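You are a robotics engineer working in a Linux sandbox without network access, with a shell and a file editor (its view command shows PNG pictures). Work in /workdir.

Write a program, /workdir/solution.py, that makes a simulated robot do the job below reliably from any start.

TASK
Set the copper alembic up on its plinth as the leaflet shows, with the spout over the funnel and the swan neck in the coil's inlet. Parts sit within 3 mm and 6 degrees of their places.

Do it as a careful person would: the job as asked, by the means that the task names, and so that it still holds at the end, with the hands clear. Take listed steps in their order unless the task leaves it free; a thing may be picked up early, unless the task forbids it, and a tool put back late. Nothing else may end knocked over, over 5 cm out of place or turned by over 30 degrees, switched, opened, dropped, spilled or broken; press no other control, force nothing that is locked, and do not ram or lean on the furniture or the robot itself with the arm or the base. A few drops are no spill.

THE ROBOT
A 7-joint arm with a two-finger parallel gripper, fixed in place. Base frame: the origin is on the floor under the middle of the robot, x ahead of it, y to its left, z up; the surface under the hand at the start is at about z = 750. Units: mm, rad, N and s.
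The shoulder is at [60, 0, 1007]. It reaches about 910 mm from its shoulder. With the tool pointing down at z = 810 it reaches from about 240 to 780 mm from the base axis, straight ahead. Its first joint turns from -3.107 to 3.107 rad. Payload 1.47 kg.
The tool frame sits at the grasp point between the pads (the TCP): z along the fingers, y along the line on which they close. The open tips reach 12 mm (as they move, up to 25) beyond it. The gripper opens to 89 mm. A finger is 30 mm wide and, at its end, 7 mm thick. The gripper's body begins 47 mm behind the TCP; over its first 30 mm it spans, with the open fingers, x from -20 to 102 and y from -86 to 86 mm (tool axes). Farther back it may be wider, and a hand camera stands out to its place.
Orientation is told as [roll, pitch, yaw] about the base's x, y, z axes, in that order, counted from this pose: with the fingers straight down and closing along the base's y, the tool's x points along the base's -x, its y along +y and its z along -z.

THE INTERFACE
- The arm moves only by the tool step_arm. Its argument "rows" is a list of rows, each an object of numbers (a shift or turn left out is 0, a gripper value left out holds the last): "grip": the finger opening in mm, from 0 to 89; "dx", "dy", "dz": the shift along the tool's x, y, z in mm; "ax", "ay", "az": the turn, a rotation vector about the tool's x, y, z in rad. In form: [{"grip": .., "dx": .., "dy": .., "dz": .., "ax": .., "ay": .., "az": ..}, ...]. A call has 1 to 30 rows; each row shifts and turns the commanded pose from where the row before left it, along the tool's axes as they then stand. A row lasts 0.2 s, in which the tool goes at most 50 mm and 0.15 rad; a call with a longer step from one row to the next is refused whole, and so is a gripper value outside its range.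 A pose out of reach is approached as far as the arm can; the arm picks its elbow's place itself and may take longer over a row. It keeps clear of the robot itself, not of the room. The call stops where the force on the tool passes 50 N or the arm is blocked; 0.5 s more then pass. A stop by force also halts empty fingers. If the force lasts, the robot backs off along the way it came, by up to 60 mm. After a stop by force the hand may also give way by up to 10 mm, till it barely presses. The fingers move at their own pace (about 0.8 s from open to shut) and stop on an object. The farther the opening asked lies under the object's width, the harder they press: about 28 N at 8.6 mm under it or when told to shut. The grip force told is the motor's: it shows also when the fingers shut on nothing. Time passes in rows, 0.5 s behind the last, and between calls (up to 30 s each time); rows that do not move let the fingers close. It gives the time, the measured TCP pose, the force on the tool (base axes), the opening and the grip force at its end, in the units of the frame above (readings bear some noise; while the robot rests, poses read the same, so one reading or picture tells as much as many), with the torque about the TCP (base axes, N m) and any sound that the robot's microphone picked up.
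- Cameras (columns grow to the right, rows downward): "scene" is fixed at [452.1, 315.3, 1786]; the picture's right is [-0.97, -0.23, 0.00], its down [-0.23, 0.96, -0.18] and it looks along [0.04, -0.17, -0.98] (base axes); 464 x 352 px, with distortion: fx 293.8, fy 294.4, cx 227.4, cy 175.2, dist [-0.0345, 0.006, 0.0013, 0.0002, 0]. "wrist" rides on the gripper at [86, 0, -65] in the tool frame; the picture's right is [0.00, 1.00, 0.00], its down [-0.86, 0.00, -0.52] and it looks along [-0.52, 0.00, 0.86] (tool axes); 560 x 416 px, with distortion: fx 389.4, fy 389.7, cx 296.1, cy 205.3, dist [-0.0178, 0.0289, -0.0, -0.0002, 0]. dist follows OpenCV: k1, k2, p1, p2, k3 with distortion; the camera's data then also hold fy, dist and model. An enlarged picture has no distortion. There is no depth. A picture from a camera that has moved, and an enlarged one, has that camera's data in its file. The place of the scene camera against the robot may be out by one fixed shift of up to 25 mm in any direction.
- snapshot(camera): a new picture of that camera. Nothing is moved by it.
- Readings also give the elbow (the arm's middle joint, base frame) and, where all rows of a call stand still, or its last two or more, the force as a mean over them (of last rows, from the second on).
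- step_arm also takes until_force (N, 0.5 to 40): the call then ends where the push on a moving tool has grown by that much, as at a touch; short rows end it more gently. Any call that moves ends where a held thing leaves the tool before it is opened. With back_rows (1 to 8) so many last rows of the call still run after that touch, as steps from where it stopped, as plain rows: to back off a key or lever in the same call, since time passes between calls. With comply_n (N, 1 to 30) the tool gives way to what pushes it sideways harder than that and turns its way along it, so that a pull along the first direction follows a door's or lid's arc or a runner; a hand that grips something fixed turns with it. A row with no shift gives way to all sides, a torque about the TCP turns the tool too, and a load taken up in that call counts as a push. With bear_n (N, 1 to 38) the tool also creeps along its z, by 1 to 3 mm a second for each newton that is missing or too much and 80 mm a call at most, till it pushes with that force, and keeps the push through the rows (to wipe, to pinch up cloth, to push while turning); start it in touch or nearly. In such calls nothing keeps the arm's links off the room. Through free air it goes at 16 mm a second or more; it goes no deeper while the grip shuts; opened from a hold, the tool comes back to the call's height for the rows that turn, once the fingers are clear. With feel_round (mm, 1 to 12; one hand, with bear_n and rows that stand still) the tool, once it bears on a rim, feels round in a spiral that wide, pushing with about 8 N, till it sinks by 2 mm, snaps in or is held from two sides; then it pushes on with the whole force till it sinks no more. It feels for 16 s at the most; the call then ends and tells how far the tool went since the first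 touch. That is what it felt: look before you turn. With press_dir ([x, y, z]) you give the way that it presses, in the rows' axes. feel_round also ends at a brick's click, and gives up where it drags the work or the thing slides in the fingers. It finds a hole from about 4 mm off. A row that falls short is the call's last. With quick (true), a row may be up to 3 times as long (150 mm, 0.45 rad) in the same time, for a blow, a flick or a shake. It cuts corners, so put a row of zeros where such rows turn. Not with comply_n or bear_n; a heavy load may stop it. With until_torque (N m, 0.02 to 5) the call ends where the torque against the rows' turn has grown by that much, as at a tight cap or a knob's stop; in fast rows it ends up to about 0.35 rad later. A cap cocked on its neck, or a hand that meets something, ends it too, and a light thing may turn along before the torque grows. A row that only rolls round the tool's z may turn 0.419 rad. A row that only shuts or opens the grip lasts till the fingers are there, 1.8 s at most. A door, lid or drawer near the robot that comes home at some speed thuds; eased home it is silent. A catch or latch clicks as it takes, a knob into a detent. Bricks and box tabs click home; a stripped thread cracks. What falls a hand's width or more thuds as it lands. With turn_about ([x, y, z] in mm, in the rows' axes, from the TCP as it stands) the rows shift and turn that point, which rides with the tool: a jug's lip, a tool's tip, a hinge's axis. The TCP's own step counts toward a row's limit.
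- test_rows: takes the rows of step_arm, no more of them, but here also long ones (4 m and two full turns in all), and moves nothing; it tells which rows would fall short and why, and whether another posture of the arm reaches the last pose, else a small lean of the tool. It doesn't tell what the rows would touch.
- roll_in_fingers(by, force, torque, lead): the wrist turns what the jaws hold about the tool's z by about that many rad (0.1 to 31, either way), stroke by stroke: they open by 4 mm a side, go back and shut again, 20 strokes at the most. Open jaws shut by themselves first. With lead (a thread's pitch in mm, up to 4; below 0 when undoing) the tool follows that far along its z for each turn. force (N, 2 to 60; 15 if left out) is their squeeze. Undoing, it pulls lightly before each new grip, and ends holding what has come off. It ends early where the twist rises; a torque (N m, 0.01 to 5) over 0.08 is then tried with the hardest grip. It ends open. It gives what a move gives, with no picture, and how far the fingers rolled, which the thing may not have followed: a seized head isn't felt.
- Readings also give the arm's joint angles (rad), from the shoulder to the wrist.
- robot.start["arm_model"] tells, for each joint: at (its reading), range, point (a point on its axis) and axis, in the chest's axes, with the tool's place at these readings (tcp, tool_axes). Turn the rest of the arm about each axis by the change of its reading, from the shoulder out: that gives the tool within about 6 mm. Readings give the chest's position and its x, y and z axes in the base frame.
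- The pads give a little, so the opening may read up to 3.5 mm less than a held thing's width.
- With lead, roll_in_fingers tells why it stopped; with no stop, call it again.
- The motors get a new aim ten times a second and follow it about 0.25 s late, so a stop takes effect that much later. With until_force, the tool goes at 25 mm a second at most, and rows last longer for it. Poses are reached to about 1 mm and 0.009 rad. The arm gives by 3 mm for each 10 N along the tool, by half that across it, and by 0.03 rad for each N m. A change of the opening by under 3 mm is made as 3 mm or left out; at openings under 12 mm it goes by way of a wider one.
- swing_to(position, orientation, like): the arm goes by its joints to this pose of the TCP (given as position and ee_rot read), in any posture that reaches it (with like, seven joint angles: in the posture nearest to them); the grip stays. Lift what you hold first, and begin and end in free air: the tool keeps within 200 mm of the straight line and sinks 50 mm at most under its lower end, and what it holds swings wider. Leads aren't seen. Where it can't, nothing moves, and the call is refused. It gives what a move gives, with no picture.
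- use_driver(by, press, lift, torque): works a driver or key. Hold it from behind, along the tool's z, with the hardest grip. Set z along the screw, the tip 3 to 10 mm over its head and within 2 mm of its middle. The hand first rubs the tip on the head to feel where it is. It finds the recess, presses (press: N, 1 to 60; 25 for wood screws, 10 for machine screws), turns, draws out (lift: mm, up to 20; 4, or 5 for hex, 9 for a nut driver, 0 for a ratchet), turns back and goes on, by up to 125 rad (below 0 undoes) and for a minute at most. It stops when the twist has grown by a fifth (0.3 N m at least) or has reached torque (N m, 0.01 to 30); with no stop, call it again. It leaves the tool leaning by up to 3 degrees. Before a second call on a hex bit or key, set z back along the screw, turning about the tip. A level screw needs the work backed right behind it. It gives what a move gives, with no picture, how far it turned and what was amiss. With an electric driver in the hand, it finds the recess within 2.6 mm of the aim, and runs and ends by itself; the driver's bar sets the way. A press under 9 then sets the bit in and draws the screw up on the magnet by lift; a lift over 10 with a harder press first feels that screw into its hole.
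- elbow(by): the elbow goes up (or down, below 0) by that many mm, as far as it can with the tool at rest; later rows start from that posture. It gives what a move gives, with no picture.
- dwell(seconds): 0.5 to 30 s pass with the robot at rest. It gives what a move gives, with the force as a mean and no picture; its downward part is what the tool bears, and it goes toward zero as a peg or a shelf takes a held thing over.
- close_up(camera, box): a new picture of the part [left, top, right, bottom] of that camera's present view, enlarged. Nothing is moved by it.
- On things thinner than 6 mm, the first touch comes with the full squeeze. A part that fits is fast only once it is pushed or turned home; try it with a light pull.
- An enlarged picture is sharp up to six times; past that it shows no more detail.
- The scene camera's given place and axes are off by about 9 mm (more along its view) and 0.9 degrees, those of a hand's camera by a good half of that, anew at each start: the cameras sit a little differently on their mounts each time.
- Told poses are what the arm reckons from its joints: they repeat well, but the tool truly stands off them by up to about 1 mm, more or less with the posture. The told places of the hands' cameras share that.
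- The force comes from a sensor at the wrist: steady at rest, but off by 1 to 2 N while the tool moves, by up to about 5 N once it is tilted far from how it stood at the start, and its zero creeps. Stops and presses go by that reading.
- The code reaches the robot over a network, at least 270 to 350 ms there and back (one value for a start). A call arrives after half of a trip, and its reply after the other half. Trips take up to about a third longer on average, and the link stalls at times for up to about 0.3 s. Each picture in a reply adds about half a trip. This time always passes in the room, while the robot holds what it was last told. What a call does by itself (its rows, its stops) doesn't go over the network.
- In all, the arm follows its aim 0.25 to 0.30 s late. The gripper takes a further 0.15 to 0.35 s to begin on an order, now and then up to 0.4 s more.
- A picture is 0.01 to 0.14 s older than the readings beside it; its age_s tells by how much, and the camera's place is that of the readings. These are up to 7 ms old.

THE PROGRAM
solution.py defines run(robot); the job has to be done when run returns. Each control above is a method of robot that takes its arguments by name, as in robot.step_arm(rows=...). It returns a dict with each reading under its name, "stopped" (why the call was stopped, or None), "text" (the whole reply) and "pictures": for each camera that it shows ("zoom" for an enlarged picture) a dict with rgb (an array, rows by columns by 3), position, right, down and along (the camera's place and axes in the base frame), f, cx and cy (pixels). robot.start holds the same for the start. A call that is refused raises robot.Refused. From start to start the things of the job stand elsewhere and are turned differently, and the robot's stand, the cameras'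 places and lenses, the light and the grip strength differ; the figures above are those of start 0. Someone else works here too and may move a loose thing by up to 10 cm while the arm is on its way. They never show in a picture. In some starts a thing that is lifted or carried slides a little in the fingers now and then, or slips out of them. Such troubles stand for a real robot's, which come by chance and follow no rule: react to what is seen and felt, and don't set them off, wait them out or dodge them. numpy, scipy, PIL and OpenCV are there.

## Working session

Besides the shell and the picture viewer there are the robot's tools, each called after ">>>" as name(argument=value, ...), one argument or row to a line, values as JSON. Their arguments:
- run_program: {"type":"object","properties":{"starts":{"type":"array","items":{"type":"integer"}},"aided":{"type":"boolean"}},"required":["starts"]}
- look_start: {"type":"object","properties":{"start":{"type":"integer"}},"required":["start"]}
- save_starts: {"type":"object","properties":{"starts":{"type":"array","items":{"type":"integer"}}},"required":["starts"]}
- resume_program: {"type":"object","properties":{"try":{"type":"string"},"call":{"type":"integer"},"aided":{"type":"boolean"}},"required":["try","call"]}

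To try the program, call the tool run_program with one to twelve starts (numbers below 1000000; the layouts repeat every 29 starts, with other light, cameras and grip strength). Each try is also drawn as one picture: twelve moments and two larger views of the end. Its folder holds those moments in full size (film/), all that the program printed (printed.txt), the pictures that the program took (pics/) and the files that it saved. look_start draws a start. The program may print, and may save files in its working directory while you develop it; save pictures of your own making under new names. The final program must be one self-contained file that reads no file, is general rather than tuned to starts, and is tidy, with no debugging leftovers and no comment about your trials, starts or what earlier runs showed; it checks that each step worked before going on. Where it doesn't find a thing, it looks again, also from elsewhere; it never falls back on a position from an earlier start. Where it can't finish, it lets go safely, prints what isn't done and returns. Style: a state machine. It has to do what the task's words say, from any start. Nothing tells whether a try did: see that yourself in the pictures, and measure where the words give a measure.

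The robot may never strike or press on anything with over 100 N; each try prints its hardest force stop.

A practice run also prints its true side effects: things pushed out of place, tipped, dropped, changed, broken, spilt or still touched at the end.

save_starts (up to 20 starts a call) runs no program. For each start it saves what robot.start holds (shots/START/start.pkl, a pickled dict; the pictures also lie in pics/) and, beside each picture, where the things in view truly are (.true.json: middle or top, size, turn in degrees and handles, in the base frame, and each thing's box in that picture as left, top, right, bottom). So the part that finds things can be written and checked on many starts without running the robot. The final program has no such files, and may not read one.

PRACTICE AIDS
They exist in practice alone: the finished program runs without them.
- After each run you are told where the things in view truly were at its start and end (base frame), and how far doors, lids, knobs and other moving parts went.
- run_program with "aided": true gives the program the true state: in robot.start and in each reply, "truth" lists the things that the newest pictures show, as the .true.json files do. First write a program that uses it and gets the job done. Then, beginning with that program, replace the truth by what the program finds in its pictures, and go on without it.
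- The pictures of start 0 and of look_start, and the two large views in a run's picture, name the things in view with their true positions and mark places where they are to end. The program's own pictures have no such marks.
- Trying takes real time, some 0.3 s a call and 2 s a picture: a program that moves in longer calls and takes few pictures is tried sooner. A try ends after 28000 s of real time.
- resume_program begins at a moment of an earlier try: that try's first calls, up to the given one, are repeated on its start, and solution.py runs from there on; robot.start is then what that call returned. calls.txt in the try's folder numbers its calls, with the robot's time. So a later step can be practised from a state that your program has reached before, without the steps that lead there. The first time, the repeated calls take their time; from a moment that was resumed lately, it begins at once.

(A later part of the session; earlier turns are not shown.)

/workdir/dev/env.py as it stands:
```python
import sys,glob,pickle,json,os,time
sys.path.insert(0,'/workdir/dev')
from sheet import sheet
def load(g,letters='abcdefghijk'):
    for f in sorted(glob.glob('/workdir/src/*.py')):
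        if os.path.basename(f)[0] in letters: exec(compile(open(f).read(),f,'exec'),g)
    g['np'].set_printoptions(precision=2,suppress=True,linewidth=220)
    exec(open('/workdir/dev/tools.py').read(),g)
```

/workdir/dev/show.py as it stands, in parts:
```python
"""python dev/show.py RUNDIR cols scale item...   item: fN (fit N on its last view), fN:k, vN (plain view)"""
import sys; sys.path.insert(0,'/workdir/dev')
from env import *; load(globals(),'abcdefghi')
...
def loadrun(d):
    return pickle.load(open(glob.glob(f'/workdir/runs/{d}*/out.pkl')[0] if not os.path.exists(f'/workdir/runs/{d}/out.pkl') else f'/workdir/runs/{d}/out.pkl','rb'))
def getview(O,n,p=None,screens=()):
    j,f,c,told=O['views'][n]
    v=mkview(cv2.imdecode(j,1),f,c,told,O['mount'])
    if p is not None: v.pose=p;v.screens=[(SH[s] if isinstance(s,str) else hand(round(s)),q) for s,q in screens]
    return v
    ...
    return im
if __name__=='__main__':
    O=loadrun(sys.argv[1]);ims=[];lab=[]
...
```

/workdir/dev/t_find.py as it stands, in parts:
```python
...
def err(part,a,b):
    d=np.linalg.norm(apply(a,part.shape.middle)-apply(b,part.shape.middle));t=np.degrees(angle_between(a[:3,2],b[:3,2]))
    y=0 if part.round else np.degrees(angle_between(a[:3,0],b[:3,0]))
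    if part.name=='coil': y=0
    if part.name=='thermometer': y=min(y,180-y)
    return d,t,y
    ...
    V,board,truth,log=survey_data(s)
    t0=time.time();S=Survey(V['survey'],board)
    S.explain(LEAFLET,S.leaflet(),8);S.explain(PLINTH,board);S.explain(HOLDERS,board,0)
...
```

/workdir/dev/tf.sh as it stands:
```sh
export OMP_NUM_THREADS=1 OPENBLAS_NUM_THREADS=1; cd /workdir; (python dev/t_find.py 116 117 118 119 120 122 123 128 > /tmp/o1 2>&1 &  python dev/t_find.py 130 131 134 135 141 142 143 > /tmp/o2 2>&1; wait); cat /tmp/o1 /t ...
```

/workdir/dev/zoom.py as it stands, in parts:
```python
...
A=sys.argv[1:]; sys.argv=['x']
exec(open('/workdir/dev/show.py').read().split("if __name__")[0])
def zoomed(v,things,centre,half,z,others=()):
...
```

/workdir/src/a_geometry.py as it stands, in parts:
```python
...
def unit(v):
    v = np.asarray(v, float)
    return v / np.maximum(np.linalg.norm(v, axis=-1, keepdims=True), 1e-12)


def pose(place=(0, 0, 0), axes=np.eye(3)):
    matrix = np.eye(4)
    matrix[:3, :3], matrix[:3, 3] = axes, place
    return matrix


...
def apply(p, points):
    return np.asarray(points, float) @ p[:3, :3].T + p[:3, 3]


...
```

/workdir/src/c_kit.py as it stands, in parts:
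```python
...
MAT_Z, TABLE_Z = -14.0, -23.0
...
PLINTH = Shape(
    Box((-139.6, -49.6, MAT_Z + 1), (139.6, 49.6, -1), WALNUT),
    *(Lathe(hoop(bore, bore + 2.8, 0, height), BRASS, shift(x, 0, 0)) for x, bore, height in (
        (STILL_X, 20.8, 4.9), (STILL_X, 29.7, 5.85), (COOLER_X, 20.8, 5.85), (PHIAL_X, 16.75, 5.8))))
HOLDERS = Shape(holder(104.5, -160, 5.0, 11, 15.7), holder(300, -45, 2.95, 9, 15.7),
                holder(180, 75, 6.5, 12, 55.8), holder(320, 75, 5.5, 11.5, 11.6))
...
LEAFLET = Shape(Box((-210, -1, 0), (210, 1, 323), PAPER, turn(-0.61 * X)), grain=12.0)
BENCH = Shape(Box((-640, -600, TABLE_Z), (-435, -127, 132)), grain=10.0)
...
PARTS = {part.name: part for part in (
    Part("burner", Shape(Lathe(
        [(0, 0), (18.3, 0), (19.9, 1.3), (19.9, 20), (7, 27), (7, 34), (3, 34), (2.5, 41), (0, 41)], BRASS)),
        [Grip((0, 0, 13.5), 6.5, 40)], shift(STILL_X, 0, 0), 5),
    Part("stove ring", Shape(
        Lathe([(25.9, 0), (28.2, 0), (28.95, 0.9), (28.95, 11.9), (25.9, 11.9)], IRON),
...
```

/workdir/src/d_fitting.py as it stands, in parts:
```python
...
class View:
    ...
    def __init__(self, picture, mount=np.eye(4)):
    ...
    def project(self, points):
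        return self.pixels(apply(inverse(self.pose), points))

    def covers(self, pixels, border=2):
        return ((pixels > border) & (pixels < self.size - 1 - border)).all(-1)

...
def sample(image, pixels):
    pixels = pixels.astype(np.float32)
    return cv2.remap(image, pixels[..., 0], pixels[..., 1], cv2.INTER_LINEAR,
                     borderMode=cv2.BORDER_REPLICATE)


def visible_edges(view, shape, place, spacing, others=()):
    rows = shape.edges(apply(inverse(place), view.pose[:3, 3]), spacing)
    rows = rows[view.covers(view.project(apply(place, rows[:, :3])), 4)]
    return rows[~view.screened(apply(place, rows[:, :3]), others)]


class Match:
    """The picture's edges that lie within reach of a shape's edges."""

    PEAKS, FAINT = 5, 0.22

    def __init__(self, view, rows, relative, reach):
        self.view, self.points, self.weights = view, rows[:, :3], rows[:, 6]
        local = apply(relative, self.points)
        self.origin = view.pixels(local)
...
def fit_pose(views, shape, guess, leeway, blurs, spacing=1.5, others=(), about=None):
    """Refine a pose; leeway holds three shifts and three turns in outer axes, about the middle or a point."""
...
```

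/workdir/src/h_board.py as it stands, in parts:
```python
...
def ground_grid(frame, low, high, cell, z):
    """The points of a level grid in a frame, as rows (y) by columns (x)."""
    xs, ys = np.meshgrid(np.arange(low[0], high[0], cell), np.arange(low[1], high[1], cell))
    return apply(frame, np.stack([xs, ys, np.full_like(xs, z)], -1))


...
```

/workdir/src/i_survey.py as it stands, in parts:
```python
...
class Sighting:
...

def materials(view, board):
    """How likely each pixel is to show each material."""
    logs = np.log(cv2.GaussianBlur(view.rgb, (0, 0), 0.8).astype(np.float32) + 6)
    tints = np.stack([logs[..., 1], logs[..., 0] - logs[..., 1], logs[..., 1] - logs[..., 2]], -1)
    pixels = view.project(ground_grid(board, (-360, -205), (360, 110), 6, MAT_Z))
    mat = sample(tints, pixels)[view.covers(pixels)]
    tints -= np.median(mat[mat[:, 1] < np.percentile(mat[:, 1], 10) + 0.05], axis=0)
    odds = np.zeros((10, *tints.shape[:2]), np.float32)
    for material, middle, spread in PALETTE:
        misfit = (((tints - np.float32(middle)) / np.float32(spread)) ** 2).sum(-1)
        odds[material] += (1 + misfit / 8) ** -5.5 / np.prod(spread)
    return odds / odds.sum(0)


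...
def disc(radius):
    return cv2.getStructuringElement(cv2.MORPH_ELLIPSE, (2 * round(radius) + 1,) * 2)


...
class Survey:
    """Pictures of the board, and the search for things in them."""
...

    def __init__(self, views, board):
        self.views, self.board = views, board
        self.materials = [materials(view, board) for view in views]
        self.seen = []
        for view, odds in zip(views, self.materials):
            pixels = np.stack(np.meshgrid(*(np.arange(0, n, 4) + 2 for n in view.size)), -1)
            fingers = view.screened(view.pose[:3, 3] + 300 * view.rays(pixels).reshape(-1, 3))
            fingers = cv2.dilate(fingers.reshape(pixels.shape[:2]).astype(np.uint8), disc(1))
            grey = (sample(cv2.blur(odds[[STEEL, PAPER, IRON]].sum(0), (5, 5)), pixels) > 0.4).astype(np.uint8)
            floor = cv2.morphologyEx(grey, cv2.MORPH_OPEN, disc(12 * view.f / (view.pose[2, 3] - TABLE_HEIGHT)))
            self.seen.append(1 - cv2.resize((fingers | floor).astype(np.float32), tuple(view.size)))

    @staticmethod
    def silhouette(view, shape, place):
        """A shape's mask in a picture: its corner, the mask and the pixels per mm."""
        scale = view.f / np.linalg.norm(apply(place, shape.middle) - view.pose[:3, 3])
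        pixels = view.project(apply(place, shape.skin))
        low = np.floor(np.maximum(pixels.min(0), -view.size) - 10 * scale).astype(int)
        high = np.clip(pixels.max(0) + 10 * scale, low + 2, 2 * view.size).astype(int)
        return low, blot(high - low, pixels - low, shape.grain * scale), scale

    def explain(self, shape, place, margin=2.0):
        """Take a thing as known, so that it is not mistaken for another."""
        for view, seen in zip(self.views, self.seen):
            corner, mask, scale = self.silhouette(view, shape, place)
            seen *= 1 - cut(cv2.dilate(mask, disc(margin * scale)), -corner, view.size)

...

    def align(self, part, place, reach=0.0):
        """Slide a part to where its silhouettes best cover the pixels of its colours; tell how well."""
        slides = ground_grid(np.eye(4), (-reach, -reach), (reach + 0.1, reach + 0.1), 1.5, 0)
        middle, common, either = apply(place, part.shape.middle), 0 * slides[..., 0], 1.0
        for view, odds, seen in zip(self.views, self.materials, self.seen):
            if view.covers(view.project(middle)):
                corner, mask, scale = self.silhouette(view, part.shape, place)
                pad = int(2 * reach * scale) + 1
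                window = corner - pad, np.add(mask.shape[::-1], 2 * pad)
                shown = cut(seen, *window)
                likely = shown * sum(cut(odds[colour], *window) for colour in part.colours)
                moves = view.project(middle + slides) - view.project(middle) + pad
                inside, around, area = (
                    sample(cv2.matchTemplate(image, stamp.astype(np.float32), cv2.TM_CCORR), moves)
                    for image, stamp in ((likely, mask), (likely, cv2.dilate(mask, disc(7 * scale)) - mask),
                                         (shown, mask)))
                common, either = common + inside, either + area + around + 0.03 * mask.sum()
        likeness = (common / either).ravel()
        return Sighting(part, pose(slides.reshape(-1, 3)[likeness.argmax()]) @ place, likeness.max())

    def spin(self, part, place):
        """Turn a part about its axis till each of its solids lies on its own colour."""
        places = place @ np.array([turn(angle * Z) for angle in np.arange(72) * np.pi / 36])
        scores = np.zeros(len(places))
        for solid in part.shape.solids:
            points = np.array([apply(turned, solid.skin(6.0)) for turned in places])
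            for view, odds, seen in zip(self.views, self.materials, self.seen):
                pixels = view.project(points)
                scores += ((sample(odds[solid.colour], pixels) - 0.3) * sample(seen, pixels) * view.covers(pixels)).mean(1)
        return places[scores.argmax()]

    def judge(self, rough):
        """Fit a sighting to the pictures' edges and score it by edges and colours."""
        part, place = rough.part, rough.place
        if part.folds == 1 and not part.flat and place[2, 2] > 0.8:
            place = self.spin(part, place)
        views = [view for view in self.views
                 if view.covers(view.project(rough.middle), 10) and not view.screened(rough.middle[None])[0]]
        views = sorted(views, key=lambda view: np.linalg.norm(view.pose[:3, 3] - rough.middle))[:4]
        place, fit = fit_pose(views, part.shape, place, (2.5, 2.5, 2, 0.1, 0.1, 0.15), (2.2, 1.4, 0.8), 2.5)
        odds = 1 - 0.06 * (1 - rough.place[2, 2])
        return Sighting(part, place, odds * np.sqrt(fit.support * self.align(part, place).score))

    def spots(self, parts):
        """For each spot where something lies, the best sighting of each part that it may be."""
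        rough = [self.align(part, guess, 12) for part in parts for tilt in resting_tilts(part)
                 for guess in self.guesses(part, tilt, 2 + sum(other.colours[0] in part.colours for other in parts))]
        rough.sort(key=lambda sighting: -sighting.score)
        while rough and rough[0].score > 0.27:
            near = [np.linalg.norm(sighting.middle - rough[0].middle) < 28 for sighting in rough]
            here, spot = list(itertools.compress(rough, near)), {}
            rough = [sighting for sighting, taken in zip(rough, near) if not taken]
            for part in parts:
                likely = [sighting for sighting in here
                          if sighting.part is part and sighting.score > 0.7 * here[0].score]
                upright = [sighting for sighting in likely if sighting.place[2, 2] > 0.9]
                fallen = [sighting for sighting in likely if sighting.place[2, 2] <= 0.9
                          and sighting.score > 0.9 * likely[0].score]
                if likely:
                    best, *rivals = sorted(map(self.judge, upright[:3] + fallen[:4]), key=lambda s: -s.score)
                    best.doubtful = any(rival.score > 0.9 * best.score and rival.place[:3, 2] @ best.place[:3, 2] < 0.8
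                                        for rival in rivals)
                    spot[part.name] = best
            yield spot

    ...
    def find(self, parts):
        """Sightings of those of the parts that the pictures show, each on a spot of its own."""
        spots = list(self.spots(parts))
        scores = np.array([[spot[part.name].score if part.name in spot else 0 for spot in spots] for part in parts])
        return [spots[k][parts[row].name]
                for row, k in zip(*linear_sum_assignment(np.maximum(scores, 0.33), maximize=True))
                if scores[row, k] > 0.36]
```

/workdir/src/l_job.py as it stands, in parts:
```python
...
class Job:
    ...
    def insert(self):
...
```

View /workdir/view/a.png

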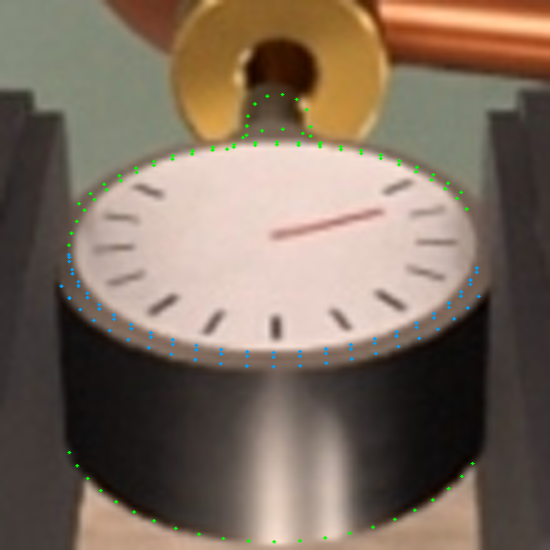

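```bash
cd /workdir && cat > dev/ed.py <<'E'
def sub(f,a,b,n=1):
    f=f if '/' in f else __import__('glob').glob(f'/workdir/src/{f}_*.py')[0]
    s=open(f).read(); assert s.count(a)>=1,(f,a); open(f,'w').write(s.replace(a,b) if n==0 else s.replace(a,b,n))
def between(f,a,b,new):
    """replace from the start of a up to (not including) b"""
    f=f if '/' in f else __import__('glob').glob(f'/workdir/src/{f}_*.py')[0]
    s=open(f).read(); i=s.index(a); j=s.index(b,i+1) if b else len(s); open(f,'w').write(s[:i]+new+s[j:])
E
python - <<'E'
import sys; sys.path.insert(0,'/workdir/dev')
from ed import *
between('i','    def align(self','    def spin(self','''    def likeness(self, part, place, slides):
        """How well a part's silhouettes cover the pixels of its colours, for each of a grid of slides."""
        middle, common, either = apply(place, part.shape.middle), 0 * slides[..., 0], 1.0
        for view, odds, seen in zip(self.views, self.materials, self.seen):
            if view.covers(view.project(middle)):
                corner, mask, scale = self.silhouette(view, part.shape, place)
                pad = int(2 * slides.max() * scale) + 1
                window = corner - pad, np.add(mask.shape[::-1], 2 * pad)
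                shown = cut(seen, *window)
                likely = shown * sum(cut(odds[colour], *window) for colour in part.colours)
                moves = view.project(middle + slides) - view.project(middle) + pad
                inside, around, area = (
                    sample(cv2.matchTemplate(image, stamp.astype(np.float32), cv2.TM_CCORR), moves)
                    for image, stamp in ((likely, mask), (likely, cv2.dilate(mask, disc(7 * scale)) - mask),
                                         (shown, mask)))
                common, either = common + inside, either + area + around + 0.03 * mask.sum()
        return (common / either).ravel()

    def align(self, part, place, views=()):
        """Slide a part to where it best covers its colours, and lies on the edges of any given pictures."""
        slides = ground_grid(np.eye(4), (-12, -12), (12.1, 12.1), 1.5, 0)
        scores, slides = self.likeness(part, place, slides), slides.reshape(-1, 3)
        if views:
            scores = scores * sum(edginess(view, part.shape, place, slides) for view in views)
        return Sighting(part, pose(slides[scores.argmax()]) @ place, scores.max())

''')
sub('i','''        place, fit = fit_pose(views, part.shape, place, (2.5, 2.5, 2, 0.1, 0.1, 0.15), (2.2, 1.4, 0.8), 2.5)
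        odds = 1 - 0.06 * (1 - rough.place[2, 2])
        return Sighting(part, place, odds * np.sqrt(fit.support * self.align(part, place).score))
''','''        place = self.align(part, place, views).place
        place, fit = fit_pose(views, part.shape, place, (2.5, 2.5, 2, 0.1, 0.1, 0.15), (2.2, 1.4, 0.8), 2.5)
        odds = 1 - 0.06 * (1 - rough.place[2, 2])
        return Sighting(part, place, odds * np.sqrt(fit.support * self.likeness(part, place, np.zeros((1, 1, 3)))[0]))
''')
sub('i',"self.align(part, guess, 12)","self.align(part, guess)")
sub('d','''class Match:''','''def edginess(view, shape, place, slides):
    """How much of a shape's outline lies on edges of a picture, for each of some small slides."""
    rows, middle = visible_edges(view, shape, place, 2.5), apply(place, shape.middle)
    if not len(rows):
        return 0.0
    points = view.project(apply(place, rows[:, :3]))
    across = unit(view.project(apply(place, rows[:, :3] + 0.1 * rows[:, 3:6])) - points)[:, ::-1] * (1, -1)
    points = points + (view.project(middle + slides) - view.project(middle))[:, None]
    step = ((sample(view.tones, points + across) - sample(view.tones, points - across)) ** 2).sum(-1) / 4
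    return step / (step + Match.FAINT ** 2) @ rows[:, 6] / rows[:, 6].sum()


class Match:''')
sub('i','''def materials(view, board):
    """How likely each pixel is to show each material."""
    logs = np.log(cv2.GaussianBlur(view.rgb, (0, 0), 0.8).astype(np.float32) + 6)
    tints = np.stack([logs[..., 1], logs[..., 0] - logs[..., 1], logs[..., 1] - logs[..., 2]], -1)
    pixels = view.project(ground_grid(board, (-360, -205), (360, 110), 6, MAT_Z))
    mat = sample(tints, pixels)[view.covers(pixels)]
    tints -= np.median(mat[mat[:, 1] < np.percentile(mat[:, 1], 10) + 0.05], axis=0)
    odds''','''def tints_of(view):
    logs = np.log(cv2.GaussianBlur(view.rgb, (0, 0), 0.8).astype(np.float32) + 6)
    return np.stack([logs[..., 1], logs[..., 0] - logs[..., 1], logs[..., 1] - logs[..., 2]], -1)


def mat_tint(view, board):
    """The mat's colour in a picture; None if too little of it shows."""
    pixels = view.project(ground_grid(board, (-360, -205), (360, 110), 6, MAT_Z))
    mat = sample(tints_of(view), pixels)[view.covers(pixels)]
    return np.median(mat[mat[:, 1] < np.percentile(mat[:, 1], 10) + 0.05], axis=0) if len(mat) > 150 else None


def materials(view, board, usual_mat):
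    """How likely each pixel is to show each material."""
    mat = mat_tint(view, board)
    tints = tints_of(view) - (usual_mat if mat is None or mat[1] > usual_mat[1] + 0.08 else mat)
    odds''')
sub('i','''    def __init__(self, views, board):
        self.views, self.board = views, board
        self.materials = [materials(view, board) for view in views]''','''    def __init__(self, views, board, usual_mat):
        self.views, self.board = views, board
        self.materials = [materials(view, board, usual_mat) for view in views]''')
sub('i',"(cv2.blur(odds","(cv2.blur(odds")
sub('i','''            self.seen.append(1 - cv2.resize((fingers | floor).astype(np.float32), tuple(view.size)))
''','''            self.seen.append(1 - cv2.resize((fingers | floor).astype(np.float32), tuple(view.size)))
        self.explain(BENCH, board)
''')
sub('dev/t_find.py',"Survey(V['survey'],board)","Survey(V['survey'],board,mat_tint(V['survey'][1],board))")
sub('dev/t_find.py',"y=0 if part.round else","y=0 if part.folds>1 else")
E
cat > /tmp/a.py <<'E'
import sys; sys.argv=['x']
exec(open('/workdir/dev/show.py').read().split("if __name__")[0])
O=loadrun('013_start5'); board,plinth,leaf,places=O['scene']
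views=[getview(O,n) for n in range(7,15)]
print([mat_tint(v,board) for v in views+[getview(O,n) for n in (15,16,22,23,36,37)]])
S=Survey(views,board,mat_tint(views[1],board))
S.explain(LEAFLET,leaf,8);S.explain(PLINTH,plinth,2);S.explain(HOLDERS,board,0)
for s in S.find(list(PARTS.values())): print(s.part.name,s.middle,s.place[2,2].round(2),s.score.round(2),s.doubtful)
E
python /tmp/a.py; sh dev/tf.sh
```

```text
[array([ 5.  , -0.12,  0.13], dtype=float32), array([ 5.02, -0.12,  0.13], dtype=float32), array([ 4.96, -0.12,  0.13], dtype=float32), array([ 5.08, -0.12,  0.13], dtype=float32), array([ 4.99, -0.12,  0.13], dtype=float32), array([ 4.96, -0.12,  0.13], dtype=float32), array([ 4.96, -0.12,  0.13], dtype=float32), array([ 4.98, -0.12,  0.13], dtype=float32), array([ 5.  , -0.13,  0.13], dtype=float32), array([ 4.98, -0.12,  0.13], dtype=float32), array([ 5.03, -0.13,  0.12], dtype=float32), array([ 5.03, -0.13,  0.12], dtype=float32), array([ 4.99, -0.12,  0.13], dtype=float32), array([ 4.84, -0.13,  0.14], dtype=float32)]
burner [460.02 220.92 773.33] 1.0 0.71 False
stove ring [428.15 350.46 784.05] 1.0 0.56 False
boiler [587.08 351.01 790.82] 1.0 0.79 False
column [716.05 109.39 774.49] 1.0 0.71 False
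sieve [344.15 351.86 775.8 ] 1.0 0.66 False
helmet [548.39 202.88 783.63] 1.0 0.74 False
pedestal [ 390.28 -184.76  806.07] 1.0 0.81 False
phial [ 314.42 -211.24  773.08] 1.0 0.49 False
funnel [406.19  40.43 781.96] 1.0 0.71 False
bucket [ 446.24 -397.1   781.11] 1.0 0.72 False
coil [ 571.33 -297.92  786.38] 1.0 0.64 False
swan neck [ 627.4  -229.95  818.51] 1.0 0.75 False
thermometer [376.09 -62.17 766.4 ] -0.09 0.66 False
116 63 [] 38 coil 0.58 vs 0.57colu [0 0 0]
117 62 [] 33 coil 0.61 vs 0.60colu [0 0 0] | ther 0.00 vs 0.39ther* [5 9 6]
118 61 [] 35 
119 75 [] 35 
120 68 [] 35 helm 0.64 vs 0.66helm* [0 0 0]
122 66 [] 35 coil 0.55 vs 0.60colu [1 0 0]
123 65 [] 32 coil 0.64 vs 0.62colu [0 0 0]
128 61 [] 32 
130 61 ['helm'] 32 
131 59 [] 32 
134 62 [] 36 phia 0.45 vs 0.27phia* [0 0 0]
135 59 [] 35 
141 63 [] 34 coil 0.57 vs 0.54colu [0 0 0]
142 62 ['colu'] 32 colu 0.00 vs 0.52colu* [ 3 12  0]
143 73 [] 31 
```

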